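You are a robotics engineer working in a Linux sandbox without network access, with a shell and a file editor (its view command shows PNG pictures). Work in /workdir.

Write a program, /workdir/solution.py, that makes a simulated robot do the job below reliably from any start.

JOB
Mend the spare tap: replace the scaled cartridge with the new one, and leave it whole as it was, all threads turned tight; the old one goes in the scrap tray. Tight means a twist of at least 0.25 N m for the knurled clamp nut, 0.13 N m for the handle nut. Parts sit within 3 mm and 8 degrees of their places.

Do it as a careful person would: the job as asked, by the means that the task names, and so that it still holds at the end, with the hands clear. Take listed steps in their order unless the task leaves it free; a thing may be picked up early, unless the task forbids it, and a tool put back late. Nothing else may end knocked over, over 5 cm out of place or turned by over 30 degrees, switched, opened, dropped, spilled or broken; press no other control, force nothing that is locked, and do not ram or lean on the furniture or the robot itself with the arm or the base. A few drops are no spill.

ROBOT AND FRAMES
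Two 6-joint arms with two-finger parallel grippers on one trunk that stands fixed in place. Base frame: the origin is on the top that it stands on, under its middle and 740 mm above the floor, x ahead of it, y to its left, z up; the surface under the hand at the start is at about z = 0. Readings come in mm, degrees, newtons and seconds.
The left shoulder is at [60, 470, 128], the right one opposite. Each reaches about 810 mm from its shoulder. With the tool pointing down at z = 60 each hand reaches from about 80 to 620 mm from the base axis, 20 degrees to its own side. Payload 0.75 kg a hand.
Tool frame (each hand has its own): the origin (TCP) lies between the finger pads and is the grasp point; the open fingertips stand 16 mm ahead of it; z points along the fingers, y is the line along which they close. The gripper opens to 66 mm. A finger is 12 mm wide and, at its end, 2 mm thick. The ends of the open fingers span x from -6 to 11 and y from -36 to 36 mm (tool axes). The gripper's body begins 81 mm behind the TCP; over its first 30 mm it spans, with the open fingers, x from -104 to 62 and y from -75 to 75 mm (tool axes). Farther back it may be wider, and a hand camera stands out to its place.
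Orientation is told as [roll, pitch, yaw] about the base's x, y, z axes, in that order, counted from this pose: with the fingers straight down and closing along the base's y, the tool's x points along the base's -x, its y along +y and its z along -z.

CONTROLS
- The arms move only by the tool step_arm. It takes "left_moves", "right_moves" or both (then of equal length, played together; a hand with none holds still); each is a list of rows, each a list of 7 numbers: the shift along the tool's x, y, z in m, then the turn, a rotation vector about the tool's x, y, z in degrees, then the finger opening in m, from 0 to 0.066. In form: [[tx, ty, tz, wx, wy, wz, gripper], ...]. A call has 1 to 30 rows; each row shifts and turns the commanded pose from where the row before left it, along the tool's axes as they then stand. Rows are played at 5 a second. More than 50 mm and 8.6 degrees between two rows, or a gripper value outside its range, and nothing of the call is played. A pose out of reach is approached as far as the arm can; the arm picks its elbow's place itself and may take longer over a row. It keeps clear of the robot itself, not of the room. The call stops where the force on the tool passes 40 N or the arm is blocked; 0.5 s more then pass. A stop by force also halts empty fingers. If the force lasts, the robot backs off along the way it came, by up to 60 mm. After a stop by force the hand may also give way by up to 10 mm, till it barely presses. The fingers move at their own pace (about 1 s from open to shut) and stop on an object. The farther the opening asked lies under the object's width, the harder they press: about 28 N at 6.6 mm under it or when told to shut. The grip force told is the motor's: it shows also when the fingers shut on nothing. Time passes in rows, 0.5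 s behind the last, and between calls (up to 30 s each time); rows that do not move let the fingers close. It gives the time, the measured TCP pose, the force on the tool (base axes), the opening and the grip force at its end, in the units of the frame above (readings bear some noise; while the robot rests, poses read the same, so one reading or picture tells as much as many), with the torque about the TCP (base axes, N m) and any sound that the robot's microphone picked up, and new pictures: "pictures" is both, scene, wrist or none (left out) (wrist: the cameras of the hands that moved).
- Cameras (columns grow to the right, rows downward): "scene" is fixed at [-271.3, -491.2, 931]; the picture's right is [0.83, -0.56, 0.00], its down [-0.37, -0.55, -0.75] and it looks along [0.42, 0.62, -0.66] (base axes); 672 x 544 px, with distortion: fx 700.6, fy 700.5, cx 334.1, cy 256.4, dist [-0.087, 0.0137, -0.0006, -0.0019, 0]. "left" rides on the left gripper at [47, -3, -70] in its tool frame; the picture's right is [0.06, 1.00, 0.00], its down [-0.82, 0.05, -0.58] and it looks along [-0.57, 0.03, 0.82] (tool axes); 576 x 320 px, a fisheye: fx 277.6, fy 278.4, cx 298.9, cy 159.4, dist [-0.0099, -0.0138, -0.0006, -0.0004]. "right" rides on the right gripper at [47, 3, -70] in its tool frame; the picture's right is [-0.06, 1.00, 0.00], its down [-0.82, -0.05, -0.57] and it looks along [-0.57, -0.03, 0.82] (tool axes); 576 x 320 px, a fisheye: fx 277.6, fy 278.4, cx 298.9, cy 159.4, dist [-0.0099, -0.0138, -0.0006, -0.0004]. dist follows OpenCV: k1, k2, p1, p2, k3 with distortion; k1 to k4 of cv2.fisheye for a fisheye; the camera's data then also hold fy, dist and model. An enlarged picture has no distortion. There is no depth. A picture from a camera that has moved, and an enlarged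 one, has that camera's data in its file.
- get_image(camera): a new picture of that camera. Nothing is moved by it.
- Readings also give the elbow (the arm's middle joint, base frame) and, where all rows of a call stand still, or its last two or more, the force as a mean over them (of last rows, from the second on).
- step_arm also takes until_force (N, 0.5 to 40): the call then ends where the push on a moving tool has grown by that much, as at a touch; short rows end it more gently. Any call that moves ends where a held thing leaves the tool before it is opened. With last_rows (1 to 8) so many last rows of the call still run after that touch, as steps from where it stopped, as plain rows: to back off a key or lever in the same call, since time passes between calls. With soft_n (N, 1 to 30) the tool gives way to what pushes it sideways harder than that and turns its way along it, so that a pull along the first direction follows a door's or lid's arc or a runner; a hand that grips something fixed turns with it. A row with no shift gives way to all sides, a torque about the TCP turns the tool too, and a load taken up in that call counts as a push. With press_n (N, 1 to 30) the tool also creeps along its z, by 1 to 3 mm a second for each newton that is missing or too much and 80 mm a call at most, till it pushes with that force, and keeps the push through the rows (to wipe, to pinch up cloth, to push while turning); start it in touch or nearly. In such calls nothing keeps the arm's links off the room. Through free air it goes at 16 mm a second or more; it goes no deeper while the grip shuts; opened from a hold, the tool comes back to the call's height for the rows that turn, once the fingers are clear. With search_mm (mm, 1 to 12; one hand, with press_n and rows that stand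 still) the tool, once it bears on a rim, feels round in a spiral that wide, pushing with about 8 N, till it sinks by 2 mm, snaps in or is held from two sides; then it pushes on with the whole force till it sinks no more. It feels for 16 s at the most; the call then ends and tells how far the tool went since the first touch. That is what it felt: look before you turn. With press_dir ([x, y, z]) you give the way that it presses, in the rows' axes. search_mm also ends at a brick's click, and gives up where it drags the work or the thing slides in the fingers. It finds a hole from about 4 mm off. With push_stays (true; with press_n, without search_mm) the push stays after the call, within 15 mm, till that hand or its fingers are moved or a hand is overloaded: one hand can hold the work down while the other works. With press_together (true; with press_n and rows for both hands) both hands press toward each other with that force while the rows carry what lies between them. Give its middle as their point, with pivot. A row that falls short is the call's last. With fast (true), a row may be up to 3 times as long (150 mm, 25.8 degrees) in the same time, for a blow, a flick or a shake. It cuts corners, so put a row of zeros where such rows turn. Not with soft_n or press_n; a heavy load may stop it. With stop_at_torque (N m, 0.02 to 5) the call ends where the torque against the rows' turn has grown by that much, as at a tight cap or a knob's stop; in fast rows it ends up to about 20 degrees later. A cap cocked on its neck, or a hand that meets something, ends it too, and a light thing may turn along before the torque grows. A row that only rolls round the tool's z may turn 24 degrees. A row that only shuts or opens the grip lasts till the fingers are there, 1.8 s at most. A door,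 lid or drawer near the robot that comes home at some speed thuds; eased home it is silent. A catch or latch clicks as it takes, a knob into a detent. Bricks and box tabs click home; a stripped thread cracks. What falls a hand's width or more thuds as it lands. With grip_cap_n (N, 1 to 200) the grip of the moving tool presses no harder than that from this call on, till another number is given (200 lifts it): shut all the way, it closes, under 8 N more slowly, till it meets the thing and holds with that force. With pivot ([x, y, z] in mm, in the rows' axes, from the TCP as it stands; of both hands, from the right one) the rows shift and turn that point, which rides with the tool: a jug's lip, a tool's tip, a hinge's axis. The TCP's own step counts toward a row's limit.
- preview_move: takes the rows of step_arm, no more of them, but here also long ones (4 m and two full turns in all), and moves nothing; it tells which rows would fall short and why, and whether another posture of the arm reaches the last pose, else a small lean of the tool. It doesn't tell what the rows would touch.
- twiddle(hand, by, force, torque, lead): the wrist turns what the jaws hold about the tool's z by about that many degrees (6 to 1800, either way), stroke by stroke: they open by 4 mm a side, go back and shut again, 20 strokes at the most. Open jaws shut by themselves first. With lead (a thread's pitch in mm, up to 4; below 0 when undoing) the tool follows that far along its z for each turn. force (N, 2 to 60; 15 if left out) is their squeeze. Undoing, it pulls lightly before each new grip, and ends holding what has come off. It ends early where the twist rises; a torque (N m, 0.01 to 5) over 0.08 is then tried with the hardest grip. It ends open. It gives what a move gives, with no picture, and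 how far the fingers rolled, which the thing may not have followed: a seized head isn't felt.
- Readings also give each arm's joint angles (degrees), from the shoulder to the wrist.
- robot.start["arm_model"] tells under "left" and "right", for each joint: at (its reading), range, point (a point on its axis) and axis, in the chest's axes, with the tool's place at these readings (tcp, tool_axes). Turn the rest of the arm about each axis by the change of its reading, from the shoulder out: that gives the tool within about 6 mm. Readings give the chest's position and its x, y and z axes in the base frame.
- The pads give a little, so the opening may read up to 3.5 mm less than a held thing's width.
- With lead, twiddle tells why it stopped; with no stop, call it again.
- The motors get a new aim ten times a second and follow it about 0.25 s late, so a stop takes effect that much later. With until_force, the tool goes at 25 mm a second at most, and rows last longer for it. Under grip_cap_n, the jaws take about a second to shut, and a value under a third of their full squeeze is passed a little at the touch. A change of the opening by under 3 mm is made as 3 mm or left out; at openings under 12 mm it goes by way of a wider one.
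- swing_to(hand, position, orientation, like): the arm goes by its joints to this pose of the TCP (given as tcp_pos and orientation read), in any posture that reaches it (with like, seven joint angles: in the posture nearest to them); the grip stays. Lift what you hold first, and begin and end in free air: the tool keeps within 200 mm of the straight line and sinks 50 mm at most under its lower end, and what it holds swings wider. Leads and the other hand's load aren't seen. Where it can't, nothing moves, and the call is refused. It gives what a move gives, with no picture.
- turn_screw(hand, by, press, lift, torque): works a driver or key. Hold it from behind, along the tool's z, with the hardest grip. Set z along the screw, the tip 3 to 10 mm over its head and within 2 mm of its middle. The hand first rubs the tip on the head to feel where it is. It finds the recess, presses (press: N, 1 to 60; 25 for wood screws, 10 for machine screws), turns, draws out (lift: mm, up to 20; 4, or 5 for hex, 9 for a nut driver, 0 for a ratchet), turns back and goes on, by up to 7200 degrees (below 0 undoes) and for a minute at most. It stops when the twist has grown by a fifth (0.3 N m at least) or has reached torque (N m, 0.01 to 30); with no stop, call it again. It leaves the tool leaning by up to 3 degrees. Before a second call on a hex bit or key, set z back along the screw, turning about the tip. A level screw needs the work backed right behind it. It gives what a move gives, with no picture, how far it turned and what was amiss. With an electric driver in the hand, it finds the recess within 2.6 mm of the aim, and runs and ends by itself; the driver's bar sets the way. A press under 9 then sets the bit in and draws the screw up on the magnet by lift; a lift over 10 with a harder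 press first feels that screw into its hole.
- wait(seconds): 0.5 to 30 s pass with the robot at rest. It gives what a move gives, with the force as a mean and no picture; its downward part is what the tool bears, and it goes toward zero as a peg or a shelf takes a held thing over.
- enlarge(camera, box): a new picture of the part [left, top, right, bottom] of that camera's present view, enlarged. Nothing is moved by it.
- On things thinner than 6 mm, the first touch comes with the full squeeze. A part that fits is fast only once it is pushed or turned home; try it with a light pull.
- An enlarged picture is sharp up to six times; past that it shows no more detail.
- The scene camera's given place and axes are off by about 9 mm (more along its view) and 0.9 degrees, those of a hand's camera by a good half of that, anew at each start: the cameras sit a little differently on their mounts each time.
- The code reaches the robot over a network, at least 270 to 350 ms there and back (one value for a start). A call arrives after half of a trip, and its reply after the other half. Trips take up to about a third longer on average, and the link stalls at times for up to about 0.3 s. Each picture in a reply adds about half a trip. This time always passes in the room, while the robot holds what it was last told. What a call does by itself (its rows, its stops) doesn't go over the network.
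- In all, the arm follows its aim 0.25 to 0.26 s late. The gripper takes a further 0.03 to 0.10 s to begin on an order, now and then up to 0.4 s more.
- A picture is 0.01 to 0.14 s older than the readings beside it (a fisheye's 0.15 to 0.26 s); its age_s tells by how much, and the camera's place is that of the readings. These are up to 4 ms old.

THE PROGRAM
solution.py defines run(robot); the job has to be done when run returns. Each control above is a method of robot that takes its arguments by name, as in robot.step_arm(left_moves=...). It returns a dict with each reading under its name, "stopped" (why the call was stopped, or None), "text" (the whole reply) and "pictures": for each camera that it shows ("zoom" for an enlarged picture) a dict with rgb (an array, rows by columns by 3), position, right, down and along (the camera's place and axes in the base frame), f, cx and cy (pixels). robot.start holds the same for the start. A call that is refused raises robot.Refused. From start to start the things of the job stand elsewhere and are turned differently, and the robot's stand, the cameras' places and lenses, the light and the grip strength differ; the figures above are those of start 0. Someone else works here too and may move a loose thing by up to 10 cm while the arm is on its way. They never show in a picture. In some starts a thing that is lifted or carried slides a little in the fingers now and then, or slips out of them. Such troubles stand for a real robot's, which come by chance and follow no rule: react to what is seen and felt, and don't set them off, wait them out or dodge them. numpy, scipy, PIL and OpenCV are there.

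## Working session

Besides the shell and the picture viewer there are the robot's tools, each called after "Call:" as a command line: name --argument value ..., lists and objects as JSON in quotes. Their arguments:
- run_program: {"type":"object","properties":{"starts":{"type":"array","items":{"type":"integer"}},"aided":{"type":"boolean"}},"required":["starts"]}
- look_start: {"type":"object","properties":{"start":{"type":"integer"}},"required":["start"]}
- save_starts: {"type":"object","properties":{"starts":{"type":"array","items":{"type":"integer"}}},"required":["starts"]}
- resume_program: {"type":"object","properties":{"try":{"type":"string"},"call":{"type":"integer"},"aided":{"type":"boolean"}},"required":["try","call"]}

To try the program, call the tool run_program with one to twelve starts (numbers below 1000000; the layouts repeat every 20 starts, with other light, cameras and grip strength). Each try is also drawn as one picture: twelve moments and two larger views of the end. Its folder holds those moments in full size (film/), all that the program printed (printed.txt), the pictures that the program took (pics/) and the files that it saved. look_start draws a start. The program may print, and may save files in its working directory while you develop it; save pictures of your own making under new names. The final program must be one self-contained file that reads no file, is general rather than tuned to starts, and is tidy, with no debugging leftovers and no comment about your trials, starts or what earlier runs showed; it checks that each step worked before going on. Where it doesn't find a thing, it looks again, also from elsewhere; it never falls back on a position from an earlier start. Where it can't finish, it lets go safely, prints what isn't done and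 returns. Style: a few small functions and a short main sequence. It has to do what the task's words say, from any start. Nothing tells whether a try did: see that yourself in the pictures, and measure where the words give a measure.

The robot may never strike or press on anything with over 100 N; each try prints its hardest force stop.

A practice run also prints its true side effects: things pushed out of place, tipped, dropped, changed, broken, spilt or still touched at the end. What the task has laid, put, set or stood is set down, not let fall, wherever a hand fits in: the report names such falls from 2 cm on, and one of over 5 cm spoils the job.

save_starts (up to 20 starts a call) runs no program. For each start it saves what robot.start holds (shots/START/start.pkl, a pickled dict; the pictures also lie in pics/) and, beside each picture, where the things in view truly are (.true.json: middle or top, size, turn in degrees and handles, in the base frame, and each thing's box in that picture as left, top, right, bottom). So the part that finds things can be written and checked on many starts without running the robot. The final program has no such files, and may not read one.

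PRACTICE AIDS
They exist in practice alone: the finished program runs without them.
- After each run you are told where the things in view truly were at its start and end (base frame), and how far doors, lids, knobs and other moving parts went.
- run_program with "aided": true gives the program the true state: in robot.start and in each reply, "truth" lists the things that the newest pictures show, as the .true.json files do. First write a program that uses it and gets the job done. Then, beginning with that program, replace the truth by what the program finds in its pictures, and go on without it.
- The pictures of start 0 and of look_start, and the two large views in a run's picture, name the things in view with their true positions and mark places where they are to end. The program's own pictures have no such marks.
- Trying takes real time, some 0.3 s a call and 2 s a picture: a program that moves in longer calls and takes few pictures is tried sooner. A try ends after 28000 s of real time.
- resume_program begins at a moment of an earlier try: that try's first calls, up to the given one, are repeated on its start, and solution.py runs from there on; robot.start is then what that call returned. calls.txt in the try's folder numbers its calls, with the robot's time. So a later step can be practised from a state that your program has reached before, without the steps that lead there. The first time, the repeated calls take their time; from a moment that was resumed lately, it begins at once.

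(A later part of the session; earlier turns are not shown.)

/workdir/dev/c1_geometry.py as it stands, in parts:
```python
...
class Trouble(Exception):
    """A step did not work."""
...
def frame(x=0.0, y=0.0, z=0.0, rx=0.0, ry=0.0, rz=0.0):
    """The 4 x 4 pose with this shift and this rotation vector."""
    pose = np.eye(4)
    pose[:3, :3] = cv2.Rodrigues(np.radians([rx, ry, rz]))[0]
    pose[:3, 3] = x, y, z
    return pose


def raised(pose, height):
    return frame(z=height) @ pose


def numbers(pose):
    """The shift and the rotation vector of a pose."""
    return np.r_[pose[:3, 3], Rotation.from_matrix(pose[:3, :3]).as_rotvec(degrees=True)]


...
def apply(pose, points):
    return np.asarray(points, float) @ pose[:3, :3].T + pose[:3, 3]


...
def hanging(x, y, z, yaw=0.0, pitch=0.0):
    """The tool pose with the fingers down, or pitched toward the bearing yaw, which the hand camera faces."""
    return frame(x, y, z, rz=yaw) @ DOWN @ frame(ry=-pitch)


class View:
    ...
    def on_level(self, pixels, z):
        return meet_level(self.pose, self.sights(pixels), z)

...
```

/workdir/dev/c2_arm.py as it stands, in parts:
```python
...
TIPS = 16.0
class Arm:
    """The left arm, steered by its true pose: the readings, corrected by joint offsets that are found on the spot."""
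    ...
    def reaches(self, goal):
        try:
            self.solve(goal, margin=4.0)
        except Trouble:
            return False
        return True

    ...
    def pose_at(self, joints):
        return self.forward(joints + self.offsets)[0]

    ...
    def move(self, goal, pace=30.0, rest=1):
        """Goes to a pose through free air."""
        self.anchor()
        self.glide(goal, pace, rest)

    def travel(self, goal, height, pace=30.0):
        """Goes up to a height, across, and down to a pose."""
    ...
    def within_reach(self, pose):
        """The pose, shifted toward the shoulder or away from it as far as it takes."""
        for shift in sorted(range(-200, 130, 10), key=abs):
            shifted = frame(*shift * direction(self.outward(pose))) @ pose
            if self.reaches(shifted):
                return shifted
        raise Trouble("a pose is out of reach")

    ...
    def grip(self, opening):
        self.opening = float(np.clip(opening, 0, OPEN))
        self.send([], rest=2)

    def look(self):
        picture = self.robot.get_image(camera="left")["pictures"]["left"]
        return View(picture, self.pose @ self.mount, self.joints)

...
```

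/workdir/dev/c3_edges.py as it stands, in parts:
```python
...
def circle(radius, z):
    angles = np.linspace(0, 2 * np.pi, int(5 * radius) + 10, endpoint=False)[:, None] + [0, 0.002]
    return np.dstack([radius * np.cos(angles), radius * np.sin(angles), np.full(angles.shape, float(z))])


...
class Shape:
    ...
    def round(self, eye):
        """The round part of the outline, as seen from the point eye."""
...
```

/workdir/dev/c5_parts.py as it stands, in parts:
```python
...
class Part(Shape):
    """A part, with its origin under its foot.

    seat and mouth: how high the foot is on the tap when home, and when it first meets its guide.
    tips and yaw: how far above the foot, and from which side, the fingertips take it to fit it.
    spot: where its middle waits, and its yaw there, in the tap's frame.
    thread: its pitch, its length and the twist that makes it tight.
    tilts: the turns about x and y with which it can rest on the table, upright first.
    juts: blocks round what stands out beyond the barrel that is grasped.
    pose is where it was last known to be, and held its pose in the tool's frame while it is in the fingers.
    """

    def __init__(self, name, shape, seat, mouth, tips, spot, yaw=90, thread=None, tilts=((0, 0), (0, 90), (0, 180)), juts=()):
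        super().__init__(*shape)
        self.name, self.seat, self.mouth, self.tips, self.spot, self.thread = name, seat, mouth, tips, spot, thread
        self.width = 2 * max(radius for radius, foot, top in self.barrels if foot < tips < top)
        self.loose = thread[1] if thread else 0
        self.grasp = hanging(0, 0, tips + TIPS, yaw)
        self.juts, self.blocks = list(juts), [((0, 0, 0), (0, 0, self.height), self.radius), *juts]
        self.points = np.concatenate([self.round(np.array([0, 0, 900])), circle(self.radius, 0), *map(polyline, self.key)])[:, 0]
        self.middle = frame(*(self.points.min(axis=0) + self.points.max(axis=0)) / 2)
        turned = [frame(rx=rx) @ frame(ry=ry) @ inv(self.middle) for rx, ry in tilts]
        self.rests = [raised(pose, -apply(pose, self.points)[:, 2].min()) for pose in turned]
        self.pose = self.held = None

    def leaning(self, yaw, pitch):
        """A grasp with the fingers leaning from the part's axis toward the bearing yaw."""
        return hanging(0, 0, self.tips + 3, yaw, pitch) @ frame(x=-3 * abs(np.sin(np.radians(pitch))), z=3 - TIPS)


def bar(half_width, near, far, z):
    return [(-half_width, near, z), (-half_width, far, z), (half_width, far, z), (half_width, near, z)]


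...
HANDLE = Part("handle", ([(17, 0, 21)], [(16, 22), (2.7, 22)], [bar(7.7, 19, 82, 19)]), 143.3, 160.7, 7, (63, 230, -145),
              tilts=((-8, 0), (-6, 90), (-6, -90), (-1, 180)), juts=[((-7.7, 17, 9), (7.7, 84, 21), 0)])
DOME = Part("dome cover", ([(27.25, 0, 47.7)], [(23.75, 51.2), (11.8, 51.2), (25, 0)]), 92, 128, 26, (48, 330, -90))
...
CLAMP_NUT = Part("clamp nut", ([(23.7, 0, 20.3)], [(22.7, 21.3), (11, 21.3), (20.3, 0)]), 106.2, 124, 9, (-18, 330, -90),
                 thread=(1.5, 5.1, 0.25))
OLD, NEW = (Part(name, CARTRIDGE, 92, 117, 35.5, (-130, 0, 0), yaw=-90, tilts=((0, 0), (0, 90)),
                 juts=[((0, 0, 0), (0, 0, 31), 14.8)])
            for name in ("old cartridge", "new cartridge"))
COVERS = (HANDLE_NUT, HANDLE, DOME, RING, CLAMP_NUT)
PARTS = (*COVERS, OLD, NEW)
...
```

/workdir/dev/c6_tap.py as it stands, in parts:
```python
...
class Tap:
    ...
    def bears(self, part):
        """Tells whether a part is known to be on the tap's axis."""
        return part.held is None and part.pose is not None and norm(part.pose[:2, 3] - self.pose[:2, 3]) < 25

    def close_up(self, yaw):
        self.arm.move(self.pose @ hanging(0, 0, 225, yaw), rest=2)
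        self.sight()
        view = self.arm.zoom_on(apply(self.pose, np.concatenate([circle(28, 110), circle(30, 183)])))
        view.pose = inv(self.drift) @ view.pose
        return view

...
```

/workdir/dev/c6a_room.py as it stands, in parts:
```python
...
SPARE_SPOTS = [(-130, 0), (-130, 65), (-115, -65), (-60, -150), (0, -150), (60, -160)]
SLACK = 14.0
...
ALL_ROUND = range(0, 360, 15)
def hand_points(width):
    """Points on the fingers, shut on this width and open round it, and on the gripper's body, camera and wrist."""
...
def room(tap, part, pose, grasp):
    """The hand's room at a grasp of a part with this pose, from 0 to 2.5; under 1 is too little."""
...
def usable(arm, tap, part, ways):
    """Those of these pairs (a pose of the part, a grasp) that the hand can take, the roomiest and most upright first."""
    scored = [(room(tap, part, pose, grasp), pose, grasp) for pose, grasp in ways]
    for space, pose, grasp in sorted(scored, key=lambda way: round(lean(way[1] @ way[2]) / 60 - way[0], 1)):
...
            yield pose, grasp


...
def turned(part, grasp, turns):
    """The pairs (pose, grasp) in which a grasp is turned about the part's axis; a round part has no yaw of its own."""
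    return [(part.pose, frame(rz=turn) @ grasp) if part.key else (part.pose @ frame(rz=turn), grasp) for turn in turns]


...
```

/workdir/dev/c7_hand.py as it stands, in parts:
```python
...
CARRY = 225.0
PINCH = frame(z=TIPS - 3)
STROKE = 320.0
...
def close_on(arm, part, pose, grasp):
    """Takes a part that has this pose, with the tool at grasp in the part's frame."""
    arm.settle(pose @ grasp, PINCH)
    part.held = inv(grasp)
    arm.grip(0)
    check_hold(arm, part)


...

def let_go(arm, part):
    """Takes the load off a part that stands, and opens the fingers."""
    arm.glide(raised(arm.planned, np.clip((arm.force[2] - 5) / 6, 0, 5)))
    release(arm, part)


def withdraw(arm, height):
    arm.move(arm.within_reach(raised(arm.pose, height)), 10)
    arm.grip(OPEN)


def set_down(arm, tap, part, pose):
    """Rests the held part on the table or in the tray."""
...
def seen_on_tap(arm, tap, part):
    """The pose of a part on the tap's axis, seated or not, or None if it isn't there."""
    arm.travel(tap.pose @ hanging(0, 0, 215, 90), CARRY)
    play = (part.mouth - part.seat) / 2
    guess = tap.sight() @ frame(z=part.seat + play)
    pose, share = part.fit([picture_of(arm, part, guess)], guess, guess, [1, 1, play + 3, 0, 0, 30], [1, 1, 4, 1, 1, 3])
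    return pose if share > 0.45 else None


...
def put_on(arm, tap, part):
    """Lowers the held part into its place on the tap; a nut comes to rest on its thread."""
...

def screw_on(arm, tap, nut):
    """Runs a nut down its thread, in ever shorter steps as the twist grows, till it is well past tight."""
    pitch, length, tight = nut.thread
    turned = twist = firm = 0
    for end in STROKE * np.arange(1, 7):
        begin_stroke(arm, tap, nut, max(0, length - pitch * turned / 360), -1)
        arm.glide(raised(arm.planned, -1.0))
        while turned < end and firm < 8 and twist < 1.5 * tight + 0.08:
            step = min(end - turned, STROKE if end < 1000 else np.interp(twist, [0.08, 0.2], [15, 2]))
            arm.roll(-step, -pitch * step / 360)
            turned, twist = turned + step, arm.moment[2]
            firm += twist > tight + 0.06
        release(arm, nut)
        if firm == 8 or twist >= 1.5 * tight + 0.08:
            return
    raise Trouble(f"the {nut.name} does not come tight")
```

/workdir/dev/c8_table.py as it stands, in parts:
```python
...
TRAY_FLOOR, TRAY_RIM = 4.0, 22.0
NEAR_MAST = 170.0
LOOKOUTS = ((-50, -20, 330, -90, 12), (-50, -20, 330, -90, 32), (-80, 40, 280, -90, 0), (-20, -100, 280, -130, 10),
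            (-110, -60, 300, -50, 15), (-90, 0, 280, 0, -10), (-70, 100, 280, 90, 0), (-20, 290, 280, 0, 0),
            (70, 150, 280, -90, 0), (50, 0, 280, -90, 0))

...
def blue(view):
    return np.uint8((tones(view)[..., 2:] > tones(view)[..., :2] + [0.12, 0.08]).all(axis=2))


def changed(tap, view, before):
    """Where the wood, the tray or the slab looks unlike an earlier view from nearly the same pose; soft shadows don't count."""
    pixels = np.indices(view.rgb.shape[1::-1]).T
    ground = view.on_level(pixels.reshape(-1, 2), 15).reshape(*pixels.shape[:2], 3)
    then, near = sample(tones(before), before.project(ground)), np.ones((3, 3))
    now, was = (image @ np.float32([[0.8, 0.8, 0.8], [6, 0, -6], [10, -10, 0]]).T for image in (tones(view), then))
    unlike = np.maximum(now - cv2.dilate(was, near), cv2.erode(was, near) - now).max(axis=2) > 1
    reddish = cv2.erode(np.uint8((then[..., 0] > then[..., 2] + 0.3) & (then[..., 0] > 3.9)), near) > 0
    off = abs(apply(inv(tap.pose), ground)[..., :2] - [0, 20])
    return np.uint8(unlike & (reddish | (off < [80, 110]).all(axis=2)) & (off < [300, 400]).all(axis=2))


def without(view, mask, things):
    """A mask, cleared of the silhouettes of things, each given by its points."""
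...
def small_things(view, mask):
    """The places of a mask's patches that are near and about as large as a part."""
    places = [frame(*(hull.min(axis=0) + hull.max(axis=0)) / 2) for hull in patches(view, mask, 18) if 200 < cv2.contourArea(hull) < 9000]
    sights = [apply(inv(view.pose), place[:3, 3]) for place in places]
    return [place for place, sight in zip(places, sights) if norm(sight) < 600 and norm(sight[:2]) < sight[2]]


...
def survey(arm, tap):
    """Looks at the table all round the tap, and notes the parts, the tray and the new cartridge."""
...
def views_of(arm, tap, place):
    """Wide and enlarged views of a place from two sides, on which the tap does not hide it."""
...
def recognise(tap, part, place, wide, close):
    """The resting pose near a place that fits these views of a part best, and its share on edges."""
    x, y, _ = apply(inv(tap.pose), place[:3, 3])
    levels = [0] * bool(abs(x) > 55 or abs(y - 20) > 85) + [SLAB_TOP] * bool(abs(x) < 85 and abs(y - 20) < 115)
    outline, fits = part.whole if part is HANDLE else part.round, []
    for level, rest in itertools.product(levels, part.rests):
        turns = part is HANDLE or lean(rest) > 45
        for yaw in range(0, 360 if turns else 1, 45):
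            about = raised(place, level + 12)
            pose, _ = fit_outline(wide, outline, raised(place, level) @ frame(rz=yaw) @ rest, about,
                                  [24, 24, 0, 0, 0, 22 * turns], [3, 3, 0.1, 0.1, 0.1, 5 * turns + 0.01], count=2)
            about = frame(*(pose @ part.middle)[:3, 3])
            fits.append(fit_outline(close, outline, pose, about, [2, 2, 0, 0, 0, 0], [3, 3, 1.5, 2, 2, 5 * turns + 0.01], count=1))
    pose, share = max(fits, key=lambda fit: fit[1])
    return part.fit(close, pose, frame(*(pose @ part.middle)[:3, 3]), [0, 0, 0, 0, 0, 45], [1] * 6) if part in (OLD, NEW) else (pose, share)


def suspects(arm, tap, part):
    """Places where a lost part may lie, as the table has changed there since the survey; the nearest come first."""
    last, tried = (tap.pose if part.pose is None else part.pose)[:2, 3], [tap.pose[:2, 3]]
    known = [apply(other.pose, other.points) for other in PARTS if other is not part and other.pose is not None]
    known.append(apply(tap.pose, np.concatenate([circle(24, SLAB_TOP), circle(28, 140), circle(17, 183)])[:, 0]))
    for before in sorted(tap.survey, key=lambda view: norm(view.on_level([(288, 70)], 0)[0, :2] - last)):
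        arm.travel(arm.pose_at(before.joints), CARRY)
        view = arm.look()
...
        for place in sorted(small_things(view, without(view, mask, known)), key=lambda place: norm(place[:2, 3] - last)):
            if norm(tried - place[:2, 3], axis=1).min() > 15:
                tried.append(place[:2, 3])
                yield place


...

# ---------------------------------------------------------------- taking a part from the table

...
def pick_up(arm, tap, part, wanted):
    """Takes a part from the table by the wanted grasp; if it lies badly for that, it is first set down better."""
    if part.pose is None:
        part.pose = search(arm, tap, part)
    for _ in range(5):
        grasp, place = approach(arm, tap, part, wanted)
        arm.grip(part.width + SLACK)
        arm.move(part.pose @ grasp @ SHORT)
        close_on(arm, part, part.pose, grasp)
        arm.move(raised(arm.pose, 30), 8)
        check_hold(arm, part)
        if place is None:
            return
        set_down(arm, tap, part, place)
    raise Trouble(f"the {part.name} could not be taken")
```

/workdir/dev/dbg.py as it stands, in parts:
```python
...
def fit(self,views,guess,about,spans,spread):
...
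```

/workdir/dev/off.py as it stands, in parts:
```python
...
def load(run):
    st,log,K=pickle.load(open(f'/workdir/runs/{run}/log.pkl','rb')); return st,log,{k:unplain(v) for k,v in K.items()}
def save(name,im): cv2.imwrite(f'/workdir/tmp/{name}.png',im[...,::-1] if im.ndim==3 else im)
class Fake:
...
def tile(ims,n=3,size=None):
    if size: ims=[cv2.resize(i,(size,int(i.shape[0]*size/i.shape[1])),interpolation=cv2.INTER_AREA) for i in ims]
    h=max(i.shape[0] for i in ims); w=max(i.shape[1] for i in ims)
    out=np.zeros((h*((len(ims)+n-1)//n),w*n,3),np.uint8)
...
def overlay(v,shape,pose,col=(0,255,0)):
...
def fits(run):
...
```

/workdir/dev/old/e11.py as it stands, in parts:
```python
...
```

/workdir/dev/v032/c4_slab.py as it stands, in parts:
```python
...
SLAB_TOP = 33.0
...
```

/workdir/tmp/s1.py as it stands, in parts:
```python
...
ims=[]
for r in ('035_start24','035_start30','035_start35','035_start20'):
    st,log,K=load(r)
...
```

```bash
cd /workdir; cat dev/c6a_room.py dev/c4_slab.py; cat dev/e11.py
```

```text
# ---------------------------------------------------------------- room for the hand

# A block is two corners of a box and a radius that is added round it in the plan.
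FIXTURES = (((-900, -900, -90), (900, 900, 0), 0), ((-70, -80, 0), (70, 120, SLAB_TOP), 0),      # table, slab
            ((0, 0, 0), (0, 0, 117), 25), ((0, 0, 0), (0, 150, 105), 11),                        # body, spout
            ((-900, 420, 0), (900, 900, 900), 0))                                                # side wall
MAST = (((0, 0, 0), (0, 0, 150), 55), ((0, 0, 0), (0, 0, 900), 35))
TRAY, STRAY = ((0, 0, 0), (0, 0, 22), 70), ((0, 0, 0), (0, 0, 20), 15)
SPARE_SPOTS = [(-130, 0), (-130, 65), (-115, -65), (-60, -150), (0, -150), (60, -160)]
SLACK = 14.0
SHORT = frame(z=-50)
ALL_ROUND = range(0, 360, 15)


def hand_points(width):
    """Points on the fingers, shut on this width and open round it, and on the gripper's body, camera and wrist."""
    fingers = [(3 + x * (5 + 0.3 * back), side * (width / 2 + out), TIPS - back) for back in (0, 7, 15, 25, 40, 65)
               for x in (-1, 0, 1) for side in (-1, 1) for out in (0, SLACK / 2 + 2 + 0.45 * back)]
    grids = (np.mgrid[-104:62:9j, -75:75:8j, -130:-81:2j], np.mgrid[30:62:2j, -20:20:3j, -80:-60:2j],
             np.mgrid[-40:40:3j, -40:40:3j, -260:-170:3j])
    return np.concatenate([fingers] + [grid.reshape(3, -1).T for grid in grids])


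def obstacles(tap, but):
    """Poses and blocks of all that is known to stand near, but for one part; the table comes first."""
    things = [(tap.pose, FIXTURES), (np.eye(4), MAST), (tap.tray, [TRAY]), *((pose, [STRAY]) for pose in tap.strays),
              *((part.pose, part.blocks) for part in PARTS if part is not but)]
    return [(pose, block) for pose, blocks in things if pose is not None for block in blocks]


def gaps(points, blocks):
    """How far each point is from the nearest block."""
    def gap(local, low, high, radius):
        out = local - local.clip(low, high)
        return np.hypot(np.maximum(norm(out[:, :2], axis=1) - radius, 0), out[:, 2])
    return np.min([gap(apply(inv(pose), points), *block) for pose, block in blocks], axis=0)


def room(tap, part, pose, grasp):
    """The hand's room at a grasp of a part with this pose, from 0 to 2.5; under 1 is too little."""
    tool, points = pose @ grasp, hand_points(part.width)
    if tool[2, 2] > -0.55 or abs(tool[2, 1]) > 0.17:
        return 0.0
    blocks = obstacles(tap, part) + [(pose, block) for block in part.juts]
    x, _, z = apply(inv(tap.pose) @ tool, points).T
    toward_leaflet = (x - 0.58 * z).max() - 100
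    return min(2.5, 2.5 - toward_leaflet / 55, (gaps(apply(tool, points), blocks) / (2.3 - 0.08 * points[:, 2])).min())


def usable(arm, tap, part, ways):
    """Those of these pairs (a pose of the part, a grasp) that the hand can take, the roomiest and most upright first."""
    scored = [(room(tap, part, pose, grasp), pose, grasp) for pose, grasp in ways]
    for space, pose, grasp in sorted(scored, key=lambda way: round(lean(way[1] @ way[2]) / 60 - way[0], 1)):
        if space >= 1 and all(arm.reaches(tool) for tool in (pose @ grasp, pose @ grasp @ SHORT, raised(pose, 40) @ grasp)):
            yield pose, grasp


def place_for(arm, tap, part, grasp, rest):
    """A pose in which a part can be rested from this grasp: upright on its own spot, else on a spare one, else None."""
    for x, y, *yaw in [part.spot] * (rest is part.rests[0]) + SPARE_SPOTS:
        poses = [tap.pose @ frame(x, y, rz=turn) @ rest for turn in yaw or ALL_ROUND]
        for pose, _ in usable(arm, tap, part, [(pose, grasp) for pose in poses if gaps(apply(pose, part.points), obstacles(tap, part)[1:]).min() > 12]):
            return pose


def turned(part, grasp, turns):
    """The pairs (pose, grasp) in which a grasp is turned about the part's axis; a round part has no yaw of its own."""
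    return [(part.pose, frame(rz=turn) @ grasp) if part.key else (part.pose @ frame(rz=turn), grasp) for turn in turns]


def way_up(arm, tap, part, wanted):
    """A pose and grasp for taking a resting part; if the wanted grasp is barred, also a better pose to set it down in."""
    for turns in () if wanted is None else ([0], (15, -15) if part in (HANDLE, NEW) else ALL_ROUND):
        for pose, grasp in usable(arm, tap, part, turned(part, wanted, turns)):
            return pose, grasp, None
    pitches = (0, 15, -15, 25, -25, 35, -35, 50, -40, 70, -70, 90, -90, 140, -130, 180)
    ways = list(usable(arm, tap, part, [way for pitch in pitches for way in turned(part, part.leaning(0, pitch), ALL_ROUND)]))
    for rest, (pose, grasp) in itertools.product(part.rests, ways):
        place = place_for(arm, tap, part, grasp, rest) if (rest @ grasp)[2, 2] < -0.55 else None
        if place is not None:
            return pose, grasp, place
    raise Trouble(f"the {part.name} lies where the hand cannot take it")

# ---------------------------------------------------------------- the granite slab as a calibration target

SLAB_TOP = 33.0
PLAN_STEP, PLAN_SIZE, PATCH = 0.5, 600, 14


class Slab:
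    """The speckles of the tap's slab: they calibrate the arm and tell where the hand camera is."""

    def __init__(self, middle):
        self.corner = np.array(middle[:2]) - PLAN_STEP * PLAN_SIZE / 2
        self.height = SLAB_TOP
        self.patches = {}

    def grain(self, view):
        """A plan of the slab's level with even contrast, and where it shows speckles."""
        plan = view.plan(self.corner, (PLAN_SIZE, PLAN_SIZE), self.height, PLAN_STEP)
        grey = np.log(cv2.cvtColor(plan, cv2.COLOR_RGB2GRAY).astype(np.float32) + 15)
        detail = cv2.GaussianBlur(grey, (0, 0), 1) - cv2.GaussianBlur(grey, (0, 0), 5)
        busy = cv2.blur((abs(detail) > 0.035).astype(np.float32), (2 * PATCH + 1,) * 2)
        whole = cv2.erode(plan.max(axis=2), np.ones((2 * PATCH + 9,) * 2)) > 0
        return detail / np.sqrt(cv2.GaussianBlur(detail ** 2, (0, 0), 8) + 1e-3), (busy > 0.55) & whole

    def middle(self, view):
        """The middle of the largest speckled patch in a view, or None."""
        count, _, stats, centres = cv2.connectedComponentsWithStats(self.grain(view)[1].astype(np.uint8))
        if count > 1 and stats[1:, 4].max() * PLAN_STEP ** 2 > 3000:
            return self.points(centres[1 + stats[1:, 4].argmax()])[0, :2]

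    def cut(self, view, spacing):
        grain, speckled = self.grain(view)
        spots = range(60, PLAN_SIZE - 60, spacing)
        return {(x, y): grain[y - PATCH:y + PATCH + 1, x - PATCH:x + PATCH + 1] for x in spots for y in spots if speckled[y, x]}

    def points(self, cells):
        cells = np.array(cells, float).reshape(-1, 2)
        return np.c_[self.corner + PLAN_STEP * cells, np.full(len(cells), self.height)]

    @staticmethod
    def match(patches, grain, reach):
        """The cells of the patches that are found in a plan, where they are found, and how well."""
        cells, places, scores = [], [], []
        for (x, y), patch in patches.items():
            half = PATCH + reach
            score = cv2.matchTemplate(grain[y - half:y + half + 1, x - half:x + half + 1], patch, cv2.TM_CCOEFF_NORMED)
            row, column = np.unravel_index(score.argmax(), score.shape)
            if score[row, column] > 0.72 and 0 < min(row, column) and max(row, column) < 2 * reach:
                peaks = score[row, column - 1:column + 2], score[row - 1:row + 2, column]
                fine = [(c - a) / (4 * b - 2 * a - 2 * c + 1e-9) for a, b, c in peaks]
                cells.append((x, y))
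                places.append((x + column - reach + fine[0], y + row - reach + fine[1]))
                scores.append(score[row, column])
        return cells, places, scores

    def pairs(self, views, reach, spacing):
        grains = [self.grain(view)[0] for view in views]
        for i, view in enumerate(views):
            patches = self.cut(view, spacing)
            for k in range(i + 1, len(views)):
                cells, places, _ = self.match(patches, grains[k], reach)
                if len(cells) >= 8:
                    yield (i, view.sights(view.project(self.points(cells))),
                           k, views[k].sights(views[k].project(self.points(places))))

    def calibrate(self, arm, views):
        """Finds the joint offsets and the camera mount with which all views show the speckles in the same places."""
        mount, spread = arm.mount, np.r_[0.3, 0.3, 6, 6, 6, 3, 3, 0.7, 0.7, 5, np.tile([0.25] * 3 + [0.06] * 3, len(views))]
        found = np.zeros(len(spread))

        def cameras(values):
            arm.offsets = np.r_[0, values[:5]]
            arm.mount = frame(*values[5:7], 0, *values[7:9]) @ mount
            self.height = SLAB_TOP + values[9]
            return [arm.pose_at(view.joints) @ arm.mount @ frame(*play) for view, play in zip(views, values[10:].reshape(-1, 6))]

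        def misses(values):
            poses = cameras(values)
            return np.concatenate([(meet_level(poses[i], a, self.height) - meet_level(poses[k], b, self.height))[:, :2]
                                   for i, a, k, b in pairs])
        for reach, spacing, scales in ((44, 28, (10, 3, 1, 0.5)), (8, 14, (0.5, 0.2, 0.1))):
            pairs = list(self.pairs(views, reach, spacing))
            if len(pairs) < len(views):
                raise Trouble("too few views show the tap's slab")
            for scale in scales:
                miss = misses(found)
                trust = np.repeat(1 / (1 + (norm(miss, axis=1) / scale) ** 2) ** 2, 2) / max(scale, 0.2) ** 2
                slopes = np.array([(misses(found + step) - miss).ravel() / 0.01 for step in 0.01 * np.eye(len(found))]).T
                found = found - np.linalg.solve(slopes.T @ (trust[:, None] * slopes) + np.diag(spread ** -2.0),
                                                slopes.T @ (trust * miss.ravel()) + found / spread ** 2)
            for view, pose in zip(views, cameras(found)):
                view.pose = pose
        if np.median(norm(misses(found), axis=1)) > 0.25:
            raise Trouble("the arm could not be calibrated")
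        self.keep(views)

    def keep(self, views):
        """Keeps, for each cell, the patch that the other views confirm best."""
        grains, best = [self.grain(view)[0] for view in views], {}
        for i, view in enumerate(views):
            patches, support = self.cut(view, 12), {}
            for grain in grains[:i] + grains[i + 1:]:
                for cell, _, score in zip(*self.match(patches, grain, 2)):
                    support[cell] = support.get(cell, 0) + (score - 0.7) ** 2
            for cell, score in support.items():
                if score > best.get(cell, 0.03):
                    best[cell], self.patches[cell] = score, patches[cell]

    def locate(self, picture, guess):
        """The pose of a picture's camera as the speckles tell it, or None."""
        view = View(picture, guess)
        for reach in (24, 4):
            cells, places, _ = self.match(self.patches, self.grain(view)[0], reach)
            if len(cells) < 25:
                return None
            points, pixels, guess = self.points(cells), view.project(self.points(places)), view.pose
            fit = least_squares(lambda step: (view.project(points, guess @ frame(*step)) - pixels).ravel(),
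                                np.zeros(6), loss="soft_l1", f_scale=0.1)
            view.pose = guess @ frame(*fit.x)
        return view.pose if np.median(abs(fit.fun)) < 0.3 else None

def main(robot):
    traces(); a=Arm(robot); tap=find_tap(a); KEEP['survey']=tap.survey; KEEP['T0']=tap.pose
    G['t0']=np.array(truth_of(a,HANDLE_NUT)['centre']); print('tap',G['t0'],'NEW',NEW.pose is not None,'tray',tap.tray is not None); keep_state(a,tap,'cal')
    rng=np.random.default_rng(int(abs(robot.start['left_tcp_pos'][0]*10+robot.start['left_tcp_pos'][2]*1000)))
    for part in (*COVERS,OLD):
      try:
        for k in range(3):
            if not tap.bears(part): break
            take_off(a,tap,part,part.grasp)
            if k==0 and rng.random()<0.6:
                z=rng.uniform(min(part.mouth,176),CARRY-part.grasp[2,3]); a.move(tap.pose@frame(*rng.uniform(-1.5,1.5,2),z)@part.grasp,rest=2); print('DROP',part.name,'on axis from',round(z)); release(a,part)
            else:
                x,y=[(rng.uniform(-30,30),rng.uniform(20,140)),(rng.uniform(-20,30),rng.uniform(130,280)),(rng.uniform(-90,40),rng.uniform(-110,-40))][rng.choice(3,p=[.5,.35,.15])]
                a.move(a.within_reach(tap.pose@hanging(x,y,CARRY,rng.uniform(-60,90))),rest=2); print('DROP',part.name,'at',round(x),round(y)); release(a,part)
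            a.grip(OPEN); a.robot.wait(seconds=5); a.move(raised(a.pose,CARRY-a.pose[2,3])); r=rel_truth(a,tap,part,'fell'); keep_state(a,tap,'dropped %s %d'%(part.name,k))
            KEEP.setdefault('drops',[]).append([part.name,r,len(KEEP.get('changed',[])),len(KEEP.get('recognise',[])),len(SHOTS),tap.pose,part.pose])
            try: part.pose=search(a,tap,part); believed(tap,part,'found'); rel_truth(a,tap,part,'found')
            except Trouble:
                r=r or rel_truth(a,tap,part,'missed')
                if r is None: part.pose=None; raise
                place=frame(*apply(tap.pose,r[0])[:2]); V=list(views_of(a,tap,place)); KEEP.setdefault('missed',[]).append([part.name,tap.pose,place,[v[0] for v in V],[v[1] for v in V]])
                part.pose=frame(*apply(tap.pose,r[0]))@inv(part.middle)
                if not tap.bears(part): raise
        pick_up(a,tap,part,part.grasp); park(a,tap,part); believed(tap,part,'parked'); rel_truth(a,tap,part,'parked')
      except (Trouble,robot.Refused) as e:
        print('Mishap',part.name,e)
        try: empty_hand(a,tap,part)
        except Trouble as e: print('Mishap',e); release(a,part); a.grip(OPEN)
        if tap.bears(part): break
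    print('DONE')
def run(robot): dev_run(robot,main)
```

```bash
cd /workdir; cat > tmp/s5.py <<'E'
exec(open('/workdir/dev/off.py').read())
st,log,K=load('035_start34')
name,tp,place,wide,close=K['recognise'][0]
class T: pose=tp
pose,share=recognise(T,HANDLE,place,wide,close); print(numbers(pose),share,(pose@HANDLE.middle)[:3,3],pose[:3,:3])
save('a',tile([v.rgb for v in close]+[overlay(v,HANDLE,pose) for v in close],2))
E
rm -f tmp/a.png; python3 tmp/s5.py
```

```text
[ 90.78 191.84  17.57  81.82 -61.84  88.94] 0.5298833 [ 64.57 169.87  14.82] [[-0.09 -0.93  0.36]
 [-0.01 -0.36 -0.93]
 [ 1.   -0.09  0.02]]
```

View /workdir/tmp/a.png

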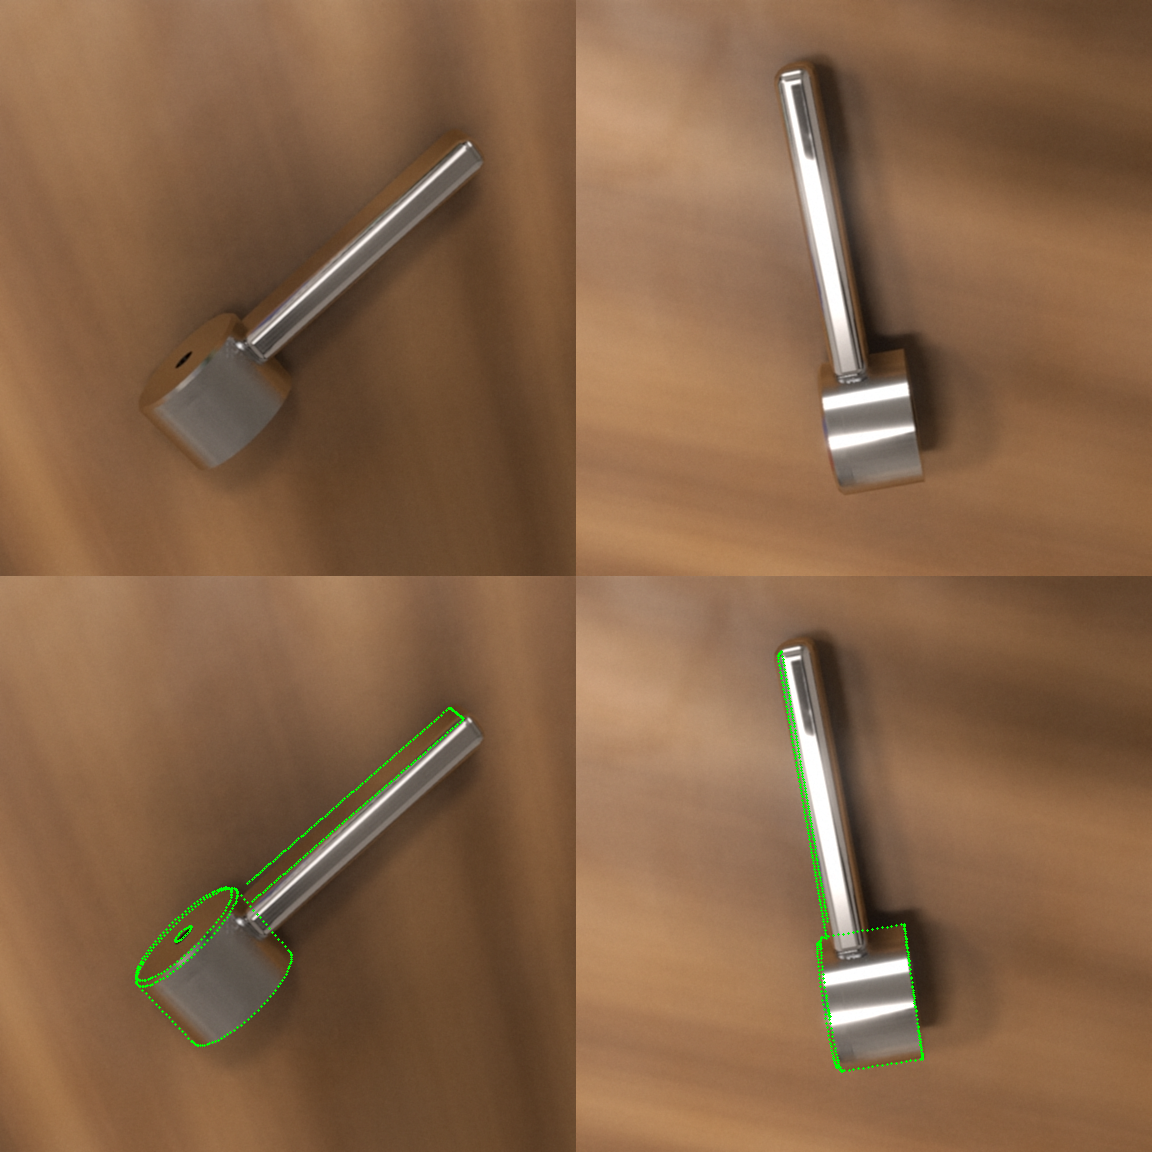

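```bash
cd /workdir
cat > tmp/s6.py <<'E'
exec(open('/workdir/dev/off.py').read())
order=[NEW,*COVERS[::-1]]
res={}
for r in ('035_start20','035_start26','035_start32','035_start36','035_start37','035_start38','035_start39','033_start1','033_start2','033_start5','033_start11'):
    for f in fits(r):
        if f['spans'][0]==1 and f['share']>0.45:
            p=[q for q in order if q.name==f['name']]
            if not p: continue
            p=p[0]; k=order.index(p)
            res.setdefault(('true',p.name),[]).append(round(float(f['share']),2))
            if k==5: continue
            q=order[k+1]; T=f['guess']@frame(z=-(p.seat+p.mouth)/2); play=(q.mouth-q.seat)/2; g=T@frame(z=q.seat+play)
            pose,share=q.fit(f['views'],g,g,[1,1,play+3,0,0,30],[1,1,4,1,1,3])
            res.setdefault(('false',q.name),[]).append(round(float(share),2))
for k,v in sorted(res.items(),key=lambda kv:kv[0][::-1]): print(k,sorted(v))
E
python3 tmp/s6.py
```

```text
('false', 'clamp nut') [0.3, 0.31, 0.31, 0.32, 0.32, 0.33, 0.34, 0.35, 0.36, 0.36, 0.41]
('true', 'clamp nut') [0.82, 0.85, 0.85, 0.86, 0.86, 0.88, 0.89, 0.89, 0.89, 0.9, 0.9, 0.9]
('false', 'dome cover') [0.38, 0.39, 0.39, 0.39, 0.39, 0.4, 0.41, 0.41, 0.42, 0.43, 0.45]
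('true', 'dome cover') [0.79, 0.81, 0.81, 0.81, 0.83, 0.83, 0.83, 0.83, 0.84, 0.87, 0.87]
('false', 'handle') [0.17, 0.18, 0.18, 0.2, 0.2, 0.2, 0.2, 0.21, 0.22, 0.25, 0.25]
('true', 'handle') [0.55, 0.63, 0.63, 0.66, 0.66, 0.67, 0.68, 0.71, 0.73, 0.75, 0.8]
('false', 'handle nut') [0.17, 0.2, 0.2, 0.21, 0.22, 0.23, 0.24, 0.27, 0.28, 0.28, 0.35]
('true', 'handle nut') [0.57, 0.62, 0.64, 0.67, 0.68, 0.68, 0.69, 0.7, 0.72, 0.72, 0.73]
('true', 'new cartridge') [0.56, 0.57, 0.57, 0.59, 0.59, 0.59, 0.6, 0.61, 0.61, 0.64, 0.65]
('false', 'stop ring') [0.13, 0.16, 0.18, 0.18, 0.18, 0.19, 0.19, 0.23, 0.24, 0.24, 0.26, 0.31]
('true', 'stop ring') [0.73, 0.79, 0.84, 0.86, 0.87, 0.88, 0.88, 0.89, 0.9, 0.91, 0.91]
```

```bash
cd /workdir; mkdir -p dev/v035; cp dev/c[0-9]*_*.py dev/v035/; python3 - <<'E'
def sub(p,a,b,n=1):
    s=open(p).read(); assert s.count(a)>=1,(p,a); open(p,'w').write(s.replace(a,b) if n==0 else s.replace(a,b,n))
p='dev/c5_parts.py'
sub(p,'''    tilts: the turns about x and y with which it can rest on the table, upright first.
''','''    tilts: the turns about x and y with which it can rest on the table, upright first.
    brinks: such turns from which it tips, when let go, into a rest that is nearer to upright.
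''')
sub(p,'''    def __init__(self, name, shape, seat, mouth, tips, spot, yaw=90, thread=None, tilts=((0, 0), (0, 90), (0, 180)), juts=()):''',
'''    def __init__(self, name, shape, seat, mouth, tips, spot, yaw=90, thread=None, tilts=((0, 0), (0, 90), (0, 180)), brinks=(), juts=()):''')
sub(p,'''        self.width = 2 * max(''','''        self.width = self.girth = 2 * max(''')
sub(p,'''        turned = [frame(rx=rx) @ frame(ry=ry) @ inv(self.middle) for rx, ry in tilts]
        self.rests = [raised(pose, -apply(pose, self.points)[:, 2].min()) for pose in turned]
        self.pose = self.held = None
''','''        self.rests, self.brinks = ([self.lying(*tilt) for tilt in group] for group in (tilts, brinks))
        self.pose = self.held = None

    def lying(self, rx, ry):
        """The pose, so turned, in which the part touches the table with its middle over the origin."""
        pose = frame(rx=rx) @ frame(ry=ry) @ inv(self.middle)
        return raised(pose, -apply(pose, self.points)[:, 2].min())

    def span(self, grasp):
        """How wide the part is between the fingers: they take its barrel or its two faces."""
        return self.height if abs(grasp[2, 1]) > 0.5 else self.girth
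''')
sub(p,'''              tilts=((-8, 0), (-6, 90), (-6, -90), (-1, 180)), juts=[((-7.7, 17, 9), (7.7, 84, 21), 0)])''',
'''              tilts=((-8, 0), (-6, 90), (-6, -90), (-1, 180)), juts=[((-7.7, 17, 9), (7.7, 84, 21), 0)],
              brinks=((-9, 38), (-9, -38), *itertools.product((10, 25, 40), (100, -100))))''')
p='dev/c6a_room.py'
sub(p,'hand_points(part.width)','hand_points(part.span(grasp))')
sub(p,'abs(tool[2, 1]) > 0.17:','abs(tool[2, 1]) > (0.8 if part.brinks else 0.17):')
E
cat > tmp/s7.py <<'E'
exec(open('/workdir/dev/off.py').read())
st,log,K=load('035_start34')
a=Arm(Fake(st))
class T: pose=K['T0']; tray=None; strays=[]
p=HANDLE
for spot in SPARE_SPOTS[:2]:
  res=[]
  for pitch in (180,170,160,150,140,135,130,125,-130,-135,-140,-150,-160):
    for phi in range(0,360,15):
        g=frame(rz=phi)@p.leaning(0,pitch)
        r0=max((room(T,p,T.pose@frame(*spot,rz=y)@p.rests[3],g),y) for y in range(0,360,45))
        if r0[0]<1: continue
        for e in (-5,10,25,40):
            for ry in (90,100,110,-90,-100,-110):
                rest=p.lying(e,ry)
                if (rest@g)[2,2]>-0.55: continue
                r1=max((room(T,p,T.pose@frame(*spot,rz=y)@rest,g),y) for y in range(0,360,45))
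                if r1[0]>=1: res.append((e,abs(ry),round(min(r0[0],r1[0]),2),round(r0[0],2),round(r1[0],2),pitch,phi,ry,round((rest@g)[2,1],2),round((rest@g)[2,2],2)))
  for r in sorted(res,key=lambda r:(r[0],-r[2]))[:40]: print(r)
  break
for s in (1,-1):
  for y in (90,-90):
    g=frame(z=11,ry=90*s)@hanging(0,0,21,y)
    print(s,y,[round(room(T,p,T.pose@frame(-130,0,rz=90)@r,g),2) for r in p.rests+p.brinks[:2]])
E
python3 tmp/s7.py
```

```text
(25, 110, np.float64(1.15), np.float64(1.25), np.float64(1.15), 140, 240, -110, np.float64(0.53), np.float64(-0.75))
(25, 110, np.float64(1.15), np.float64(1.25), np.float64(1.15), 140, 300, 110, np.float64(-0.53), np.float64(-0.75))
(40, 110, np.float64(2.39), np.float64(2.44), np.float64(2.39), 150, 300, 110, np.float64(-0.3), np.float64(-0.69))
(40, 110, np.float64(2.38), np.float64(2.44), np.float64(2.38), 150, 240, -110, np.float64(0.3), np.float64(-0.69))
(40, 100, np.float64(1.25), np.float64(1.25), np.float64(1.25), 140, 240, -100, np.float64(0.33), np.float64(-0.7))
(40, 110, np.float64(1.25), np.float64(1.25), np.float64(1.25), 140, 240, -110, np.float64(0.3), np.float64(-0.79))
(40, 100, np.float64(1.25), np.float64(1.25), np.float64(1.25), 140, 300, 100, np.float64(-0.33), np.float64(-0.7))
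(40, 110, np.float64(1.25), np.float64(1.25), np.float64(1.25), 140, 300, 110, np.float64(-0.3), np.float64(-0.79))
(40, 110, np.float64(1.23), np.float64(1.23), np.float64(1.23), -130, 75, -110, np.float64(-0.53), np.float64(-0.79))
(40, 110, np.float64(1.23), np.float64(1.23), np.float64(1.23), -130, 105, 110, np.float64(0.53), np.float64(-0.79))
(40, 110, np.float64(1.11), np.float64(1.84), np.float64(1.11), -135, 75, -110, np.float64(-0.53), np.float64(-0.76))
(40, 110, np.float64(1.11), np.float64(1.84), np.float64(1.11), -135, 105, 110, np.float64(0.53), np.float64(-0.76))
1 90 [0.0, 0.0, 2.5, 0.0, 0.0, np.float64(0.23)]
1 -90 [0.0, 0.0, np.float64(1.2), 0.0, 0.0, np.float64(0.0)]
-1 90 [0.0, 2.5, 0.0, 0.0, np.float64(0.75), 0.0]
-1 -90 [0.0, np.float64(1.19), 0.0, 0.0, np.float64(1.47), 0.0]
```

```bash
cd /workdir; cat > tmp/s7.py <<'E'
exec(open('/workdir/dev/off.py').read())
st,log,K=load('035_start34')
a=Arm(Fake(st))
class T: pose=K['T0']; tray=None; strays=[]
p=HANDLE
for s in (1,-1):
  for y in (90,-90):
   for h in (21,25):
    g=frame(z=11,ry=90*s)@hanging(0,0,h,y)
    print(s,y,h,[max((round(float(room(T,p,T.pose@frame(-130,0,rz=z)@r,g)),2),z) for z in ALL_ROUND if a.reaches(T.pose@frame(-130,0,rz=z)@r@g) or z==0) for r in p.rests[1:3]+[p.lying(e,-s*q) for e in (-9,0) for q in (38,42,46)]])
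E
python3 tmp/s7.py
```

```text
1 90 21 [(0.0, 0), (2.5, 345), (0.75, 285), (1.79, 195), (2.5, 180), (2.5, 195), (2.5, 195), (2.5, 285)]
1 90 25 [(0.0, 0), (2.5, 345), (1.03, 285), (2.09, 195), (2.5, 180), (2.5, 195), (2.5, 195), (2.5, 285)]
1 -90 21 [(0.0, 0), (2.5, 345), (1.5, 195), (2.5, 195), (2.5, 195), (2.5, 195), (2.5, 195), (2.5, 210)]
1 -90 25 [(0.0, 0), (2.5, 345), (1.78, 195), (2.5, 195), (2.5, 195), (2.5, 195), (2.5, 195), (2.5, 210)]
-1 90 21 [(2.5, 345), (0.0, 0), (0.75, 345), (1.79, 345), (2.5, 345), (2.5, 345), (2.5, 345), (2.5, 345)]
-1 90 25 [(2.5, 345), (0.0, 0), (1.03, 345), (2.09, 345), (2.5, 345), (2.5, 345), (2.5, 345), (2.5, 345)]
-1 -90 21 [(2.5, 345), (0.0, 0), (1.5, 345), (2.5, 345), (2.5, 345), (2.5, 345), (2.5, 345), (2.5, 345)]
-1 -90 25 [(2.5, 345), (0.0, 0), (1.78, 345), (2.5, 345), (2.5, 345), (2.5, 345), (2.5, 345), (2.5, 345)]
```

```bash
cd /workdir; python3 - <<'E'
def sub(p,a,b,n=1):
    s=open(p).read(); assert s.count(a)>=1,(p,a); open(p,'w').write(s.replace(a,b) if n==0 else s.replace(a,b,n))
p='dev/c5_parts.py'
sub(p,'brinks=((-9, 38), (-9, -38), *itertools.product((10, 25, 40), (100, -100))))','brinks=((-3, 36), (-3, -36), (40, 100), (40, -100)))')
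sub(p,'''

def bar(half_width''','''
    def by_faces(self):
        """The grasps across the two faces, for a part that has to be tipped up."""
        return [frame(z=self.height / 2, ry=side) @ hanging(0, 0, 0, yaw, pitch) @ frame(z=-5 - TIPS)
                for side in (90, -90) for yaw in (90, -90) for pitch in (0, 25, -25) if self.brinks]


def bar(half_width''')
p='dev/c6a_room.py'
sub(p,'''    ways = list(usable(arm, tap, part, [way for pitch in pitches for way in turned(part, part.leaning(0, pitch), ALL_ROUND)]))
    for rest, (pose, grasp) in itertools.product(part.rests, ways):''','''    ways = [way for pitch in pitches for way in turned(part, part.leaning(0, pitch), ALL_ROUND)]
    ways = list(usable(arm, tap, part, ways + [(part.pose, grasp) for grasp in part.by_faces()]))
    for rest, (pose, grasp) in itertools.product([part.rests[0], *part.brinks, *part.rests[1:]], ways):''')
p='dev/c7_hand.py'
sub(p,'''    part.held = inv(grasp)
''','''    part.held, part.width = inv(grasp), part.span(grasp)
''')
sub(p,'''    let_go(arm, part)
    withdraw(arm, apply(pose, part.points)[:, 2].max() - (arm.pose @ PINCH)[2, 3] + 14)
''','''    let_go(arm, part)
    withdraw(arm, 50)
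''')
sub(p,'''def withdraw(arm, height):
    arm.move(arm.within_reach(raised(arm.pose, height)), 10)''','''def withdraw(arm, distance):
    arm.move(arm.within_reach(arm.pose @ frame(z=-distance)), 10)''')
sub(p,'return pose if share > 0.45 else None','return pose if share > (0.6 if part in (DOME, CLAMP_NUT) else 0.45) else None')
sub(p,'''def screw_on(arm, tap, nut):
    """Runs a nut down its thread, in ever shorter steps as the twist grows, till it is well past tight."""''','''def screw_on(arm, tap, nut, free_strokes):
    """Runs a nut down its thread, after the free strokes in ever shorter steps as the twist grows, till it is well past tight."""''')
sub(p,'STROKE if end < 1000 else','STROKE if end <= free_strokes * STROKE else')
p='dev/c9_job.py'
sub(p,'''    if not tap.bears(part):
        pick_up(arm, tap, part, part.grasp)
        put_on(arm, tap, part)
    if part.thread:
        screw_on(arm, tap, part)''','''    fresh = not tap.bears(part)
    if fresh:
        pick_up(arm, tap, part, part.grasp)
        put_on(arm, tap, part)
    if part.thread:
        screw_on(arm, tap, part, 3 if fresh else 0)''')
p='dev/c6_tap.py'
sub(p,'''    def close_up(self''','''    def off_slab(self, points):
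        """How far points lie outside the slab's rim in the plan; below 0 inside."""
        return (abs(apply(inv(self.pose), points)[..., :2] - [0, 20]) - [70, 100]).max(axis=-1)

    def close_up(self''')
p='dev/c8_table.py'
sub(p,'''    off = abs(apply(inv(tap.pose), ground)[..., :2] - [0, 20])
    return np.uint8(unlike & (reddish | (off < [80, 110]).all(axis=2)) & (off < [300, 400]).all(axis=2))''','''    return np.uint8(unlike & (tap.off_slab(ground) < np.where(reddish, 280, 10)))''')
sub(p,'''    x, y, _ = apply(inv(tap.pose), place[:3, 3])
    levels = [0] * bool(abs(x) > 55 or abs(y - 20) > 85) + [SLAB_TOP] * bool(abs(x) < 85 and abs(y - 20) < 115)
''','''    off = tap.off_slab(place[:3, 3])
    levels = [0] * bool(off > -15) + [SLAB_TOP] * bool(off < 15)
''')
s=open(p).read()
a=s.index('def suspects'); b=s.index('# ---------------------------------------------------------------- taking a part')
s=s[:a]+'''def suspects(arm, tap, part, last):
    """Places where a lost part may lie: its last one, then those where the table has changed since the survey."""
    tried = [tap.pose[:2, 3], last]
    if norm(last - tap.pose[:2, 3]) > 45:
        yield frame(*last)
    known = [apply(other.pose, other.points) for other in PARTS if other is not part and other.pose is not None]
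    known += [apply(tap.pose, points) for points in (COLUMN, SPOUT)]
    for before in sorted(tap.survey, key=lambda view: norm(view.on_level([(288, 70)], 0)[0, :2] - last)):
        arm.travel(arm.pose_at(before.joints), CARRY)
        view = arm.look()
        mask = changed(tap, view, before) | blue(view) * (part is NEW)
        for place in sorted(small_things(view, without(view, mask, known)), key=lambda place: norm(place[:2, 3] - last)):
            if norm(tried - place[:2, 3], axis=1).min() > 12:
                tried.append(place[:2, 3])
                yield place


def search(arm, tap, part):
    """The pose of a part that has fallen or been moved: on the tap, or anywhere round it. Speckles make a fit less sure."""
    last, best = (tap.pose if part.pose is None else part.pose @ part.middle)[:2, 3], (None, 0.42)
    pose = seen_on_tap(arm, tap, part) if part.pose is not None and norm(last - tap.pose[:2, 3]) < 100 else None
    if pose is not None:
        return pose
    for place in suspects(arm, tap, part, last):
        views = list(views_of(arm, tap, place))
        pose, share = recognise(tap, part, place, *zip(*views)) if views else (None, 0)
        if share > (0.6 if tap.off_slab(place[:3, 3]) < 40 else 0.45):
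            return pose
        best = max(best, (pose, share), key=lambda fit: fit[1])
    if best[0] is None:
        raise Trouble(f"the {part.name} was not found")
    return best[0]


'''+s[b:]
open(p,'w').write(s)
sub(p,'''NEAR_MAST = 170.0
''','''NEAR_MAST = 170.0
COLUMN = np.concatenate([circle(24, SLAB_TOP), circle(28, 140), circle(17, 183)])[:, 0]
SPOUT = np.mgrid[-11:11:2j, 0:150:2j, 75:105:2j].reshape(3, -1).T
''')
sub(p,'arm.grip(part.width + SLACK)','arm.grip(part.span(grasp) + SLACK)')
sub(p,'''    for _ in range(5):
        grasp, place''','''    for _ in range(7):
        grasp, place''')
sub(p,'''        set_down(arm, tap, part, place)
''','''        set_down(arm, tap, part, place)
        if place[2, 2] < 0.95:
            part.pose = search(arm, tap, part)
''')
E
grep -n "withdraw\|\.width" dev/c*.py
cat > tmp/s8.py <<'E'
exec(open('/workdir/dev/off.py').read())
st,log,K=load('035_start33')
V=K['survey']; T=K['T0']; ims=[]
for v in V:
    im=v.rgb.copy()
    m=without(v,np.ones(im.shape[:2],np.uint8),[apply(T,p) for p in (COLUMN,SPOUT)])
    for c in cv2.findContours(1-m,cv2.RETR_EXTERNAL,cv2.CHAIN_APPROX_NONE)[0]: cv2.polylines(im,[c],True,(0,255,0),1)
    ims.append(im)
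save('a',tile([ims[i] for i in (2,5,6,7,8,9)],2))
E
rm -f tmp/a.png; python3 tmp/s8.py
```

```text
dev/c2_arm.py:82:        self.width = float(reply["left_grip_width"])
dev/c5_parts.py:21:        self.width = self.girth = 2 * max(radius for radius, foot, top in self.barrels if foot < tips < top)
dev/c6_tap.py:22:    finger = np.concatenate([polyline(chain) for chain in FINGER]) + [0, arm.width / 2, 0]
dev/c7_hand.py:15:    return arm.opening == 0 and abs(arm.width + 1 - part.width) < 2.5
dev/c7_hand.py:26:    part.held, part.width = inv(grasp), part.span(grasp)
dev/c7_hand.py:73:    arm.grip(part.width + SLACK)
dev/c7_hand.py:82:def withdraw(arm, distance):
dev/c7_hand.py:98:    withdraw(arm, 50)
dev/c7_hand.py:191:    withdraw(arm, top + 25 - arm.pose[2, 3])
dev/c9_job.py:42:    withdraw(arm, 215 - arm.pose[2, 3])
```

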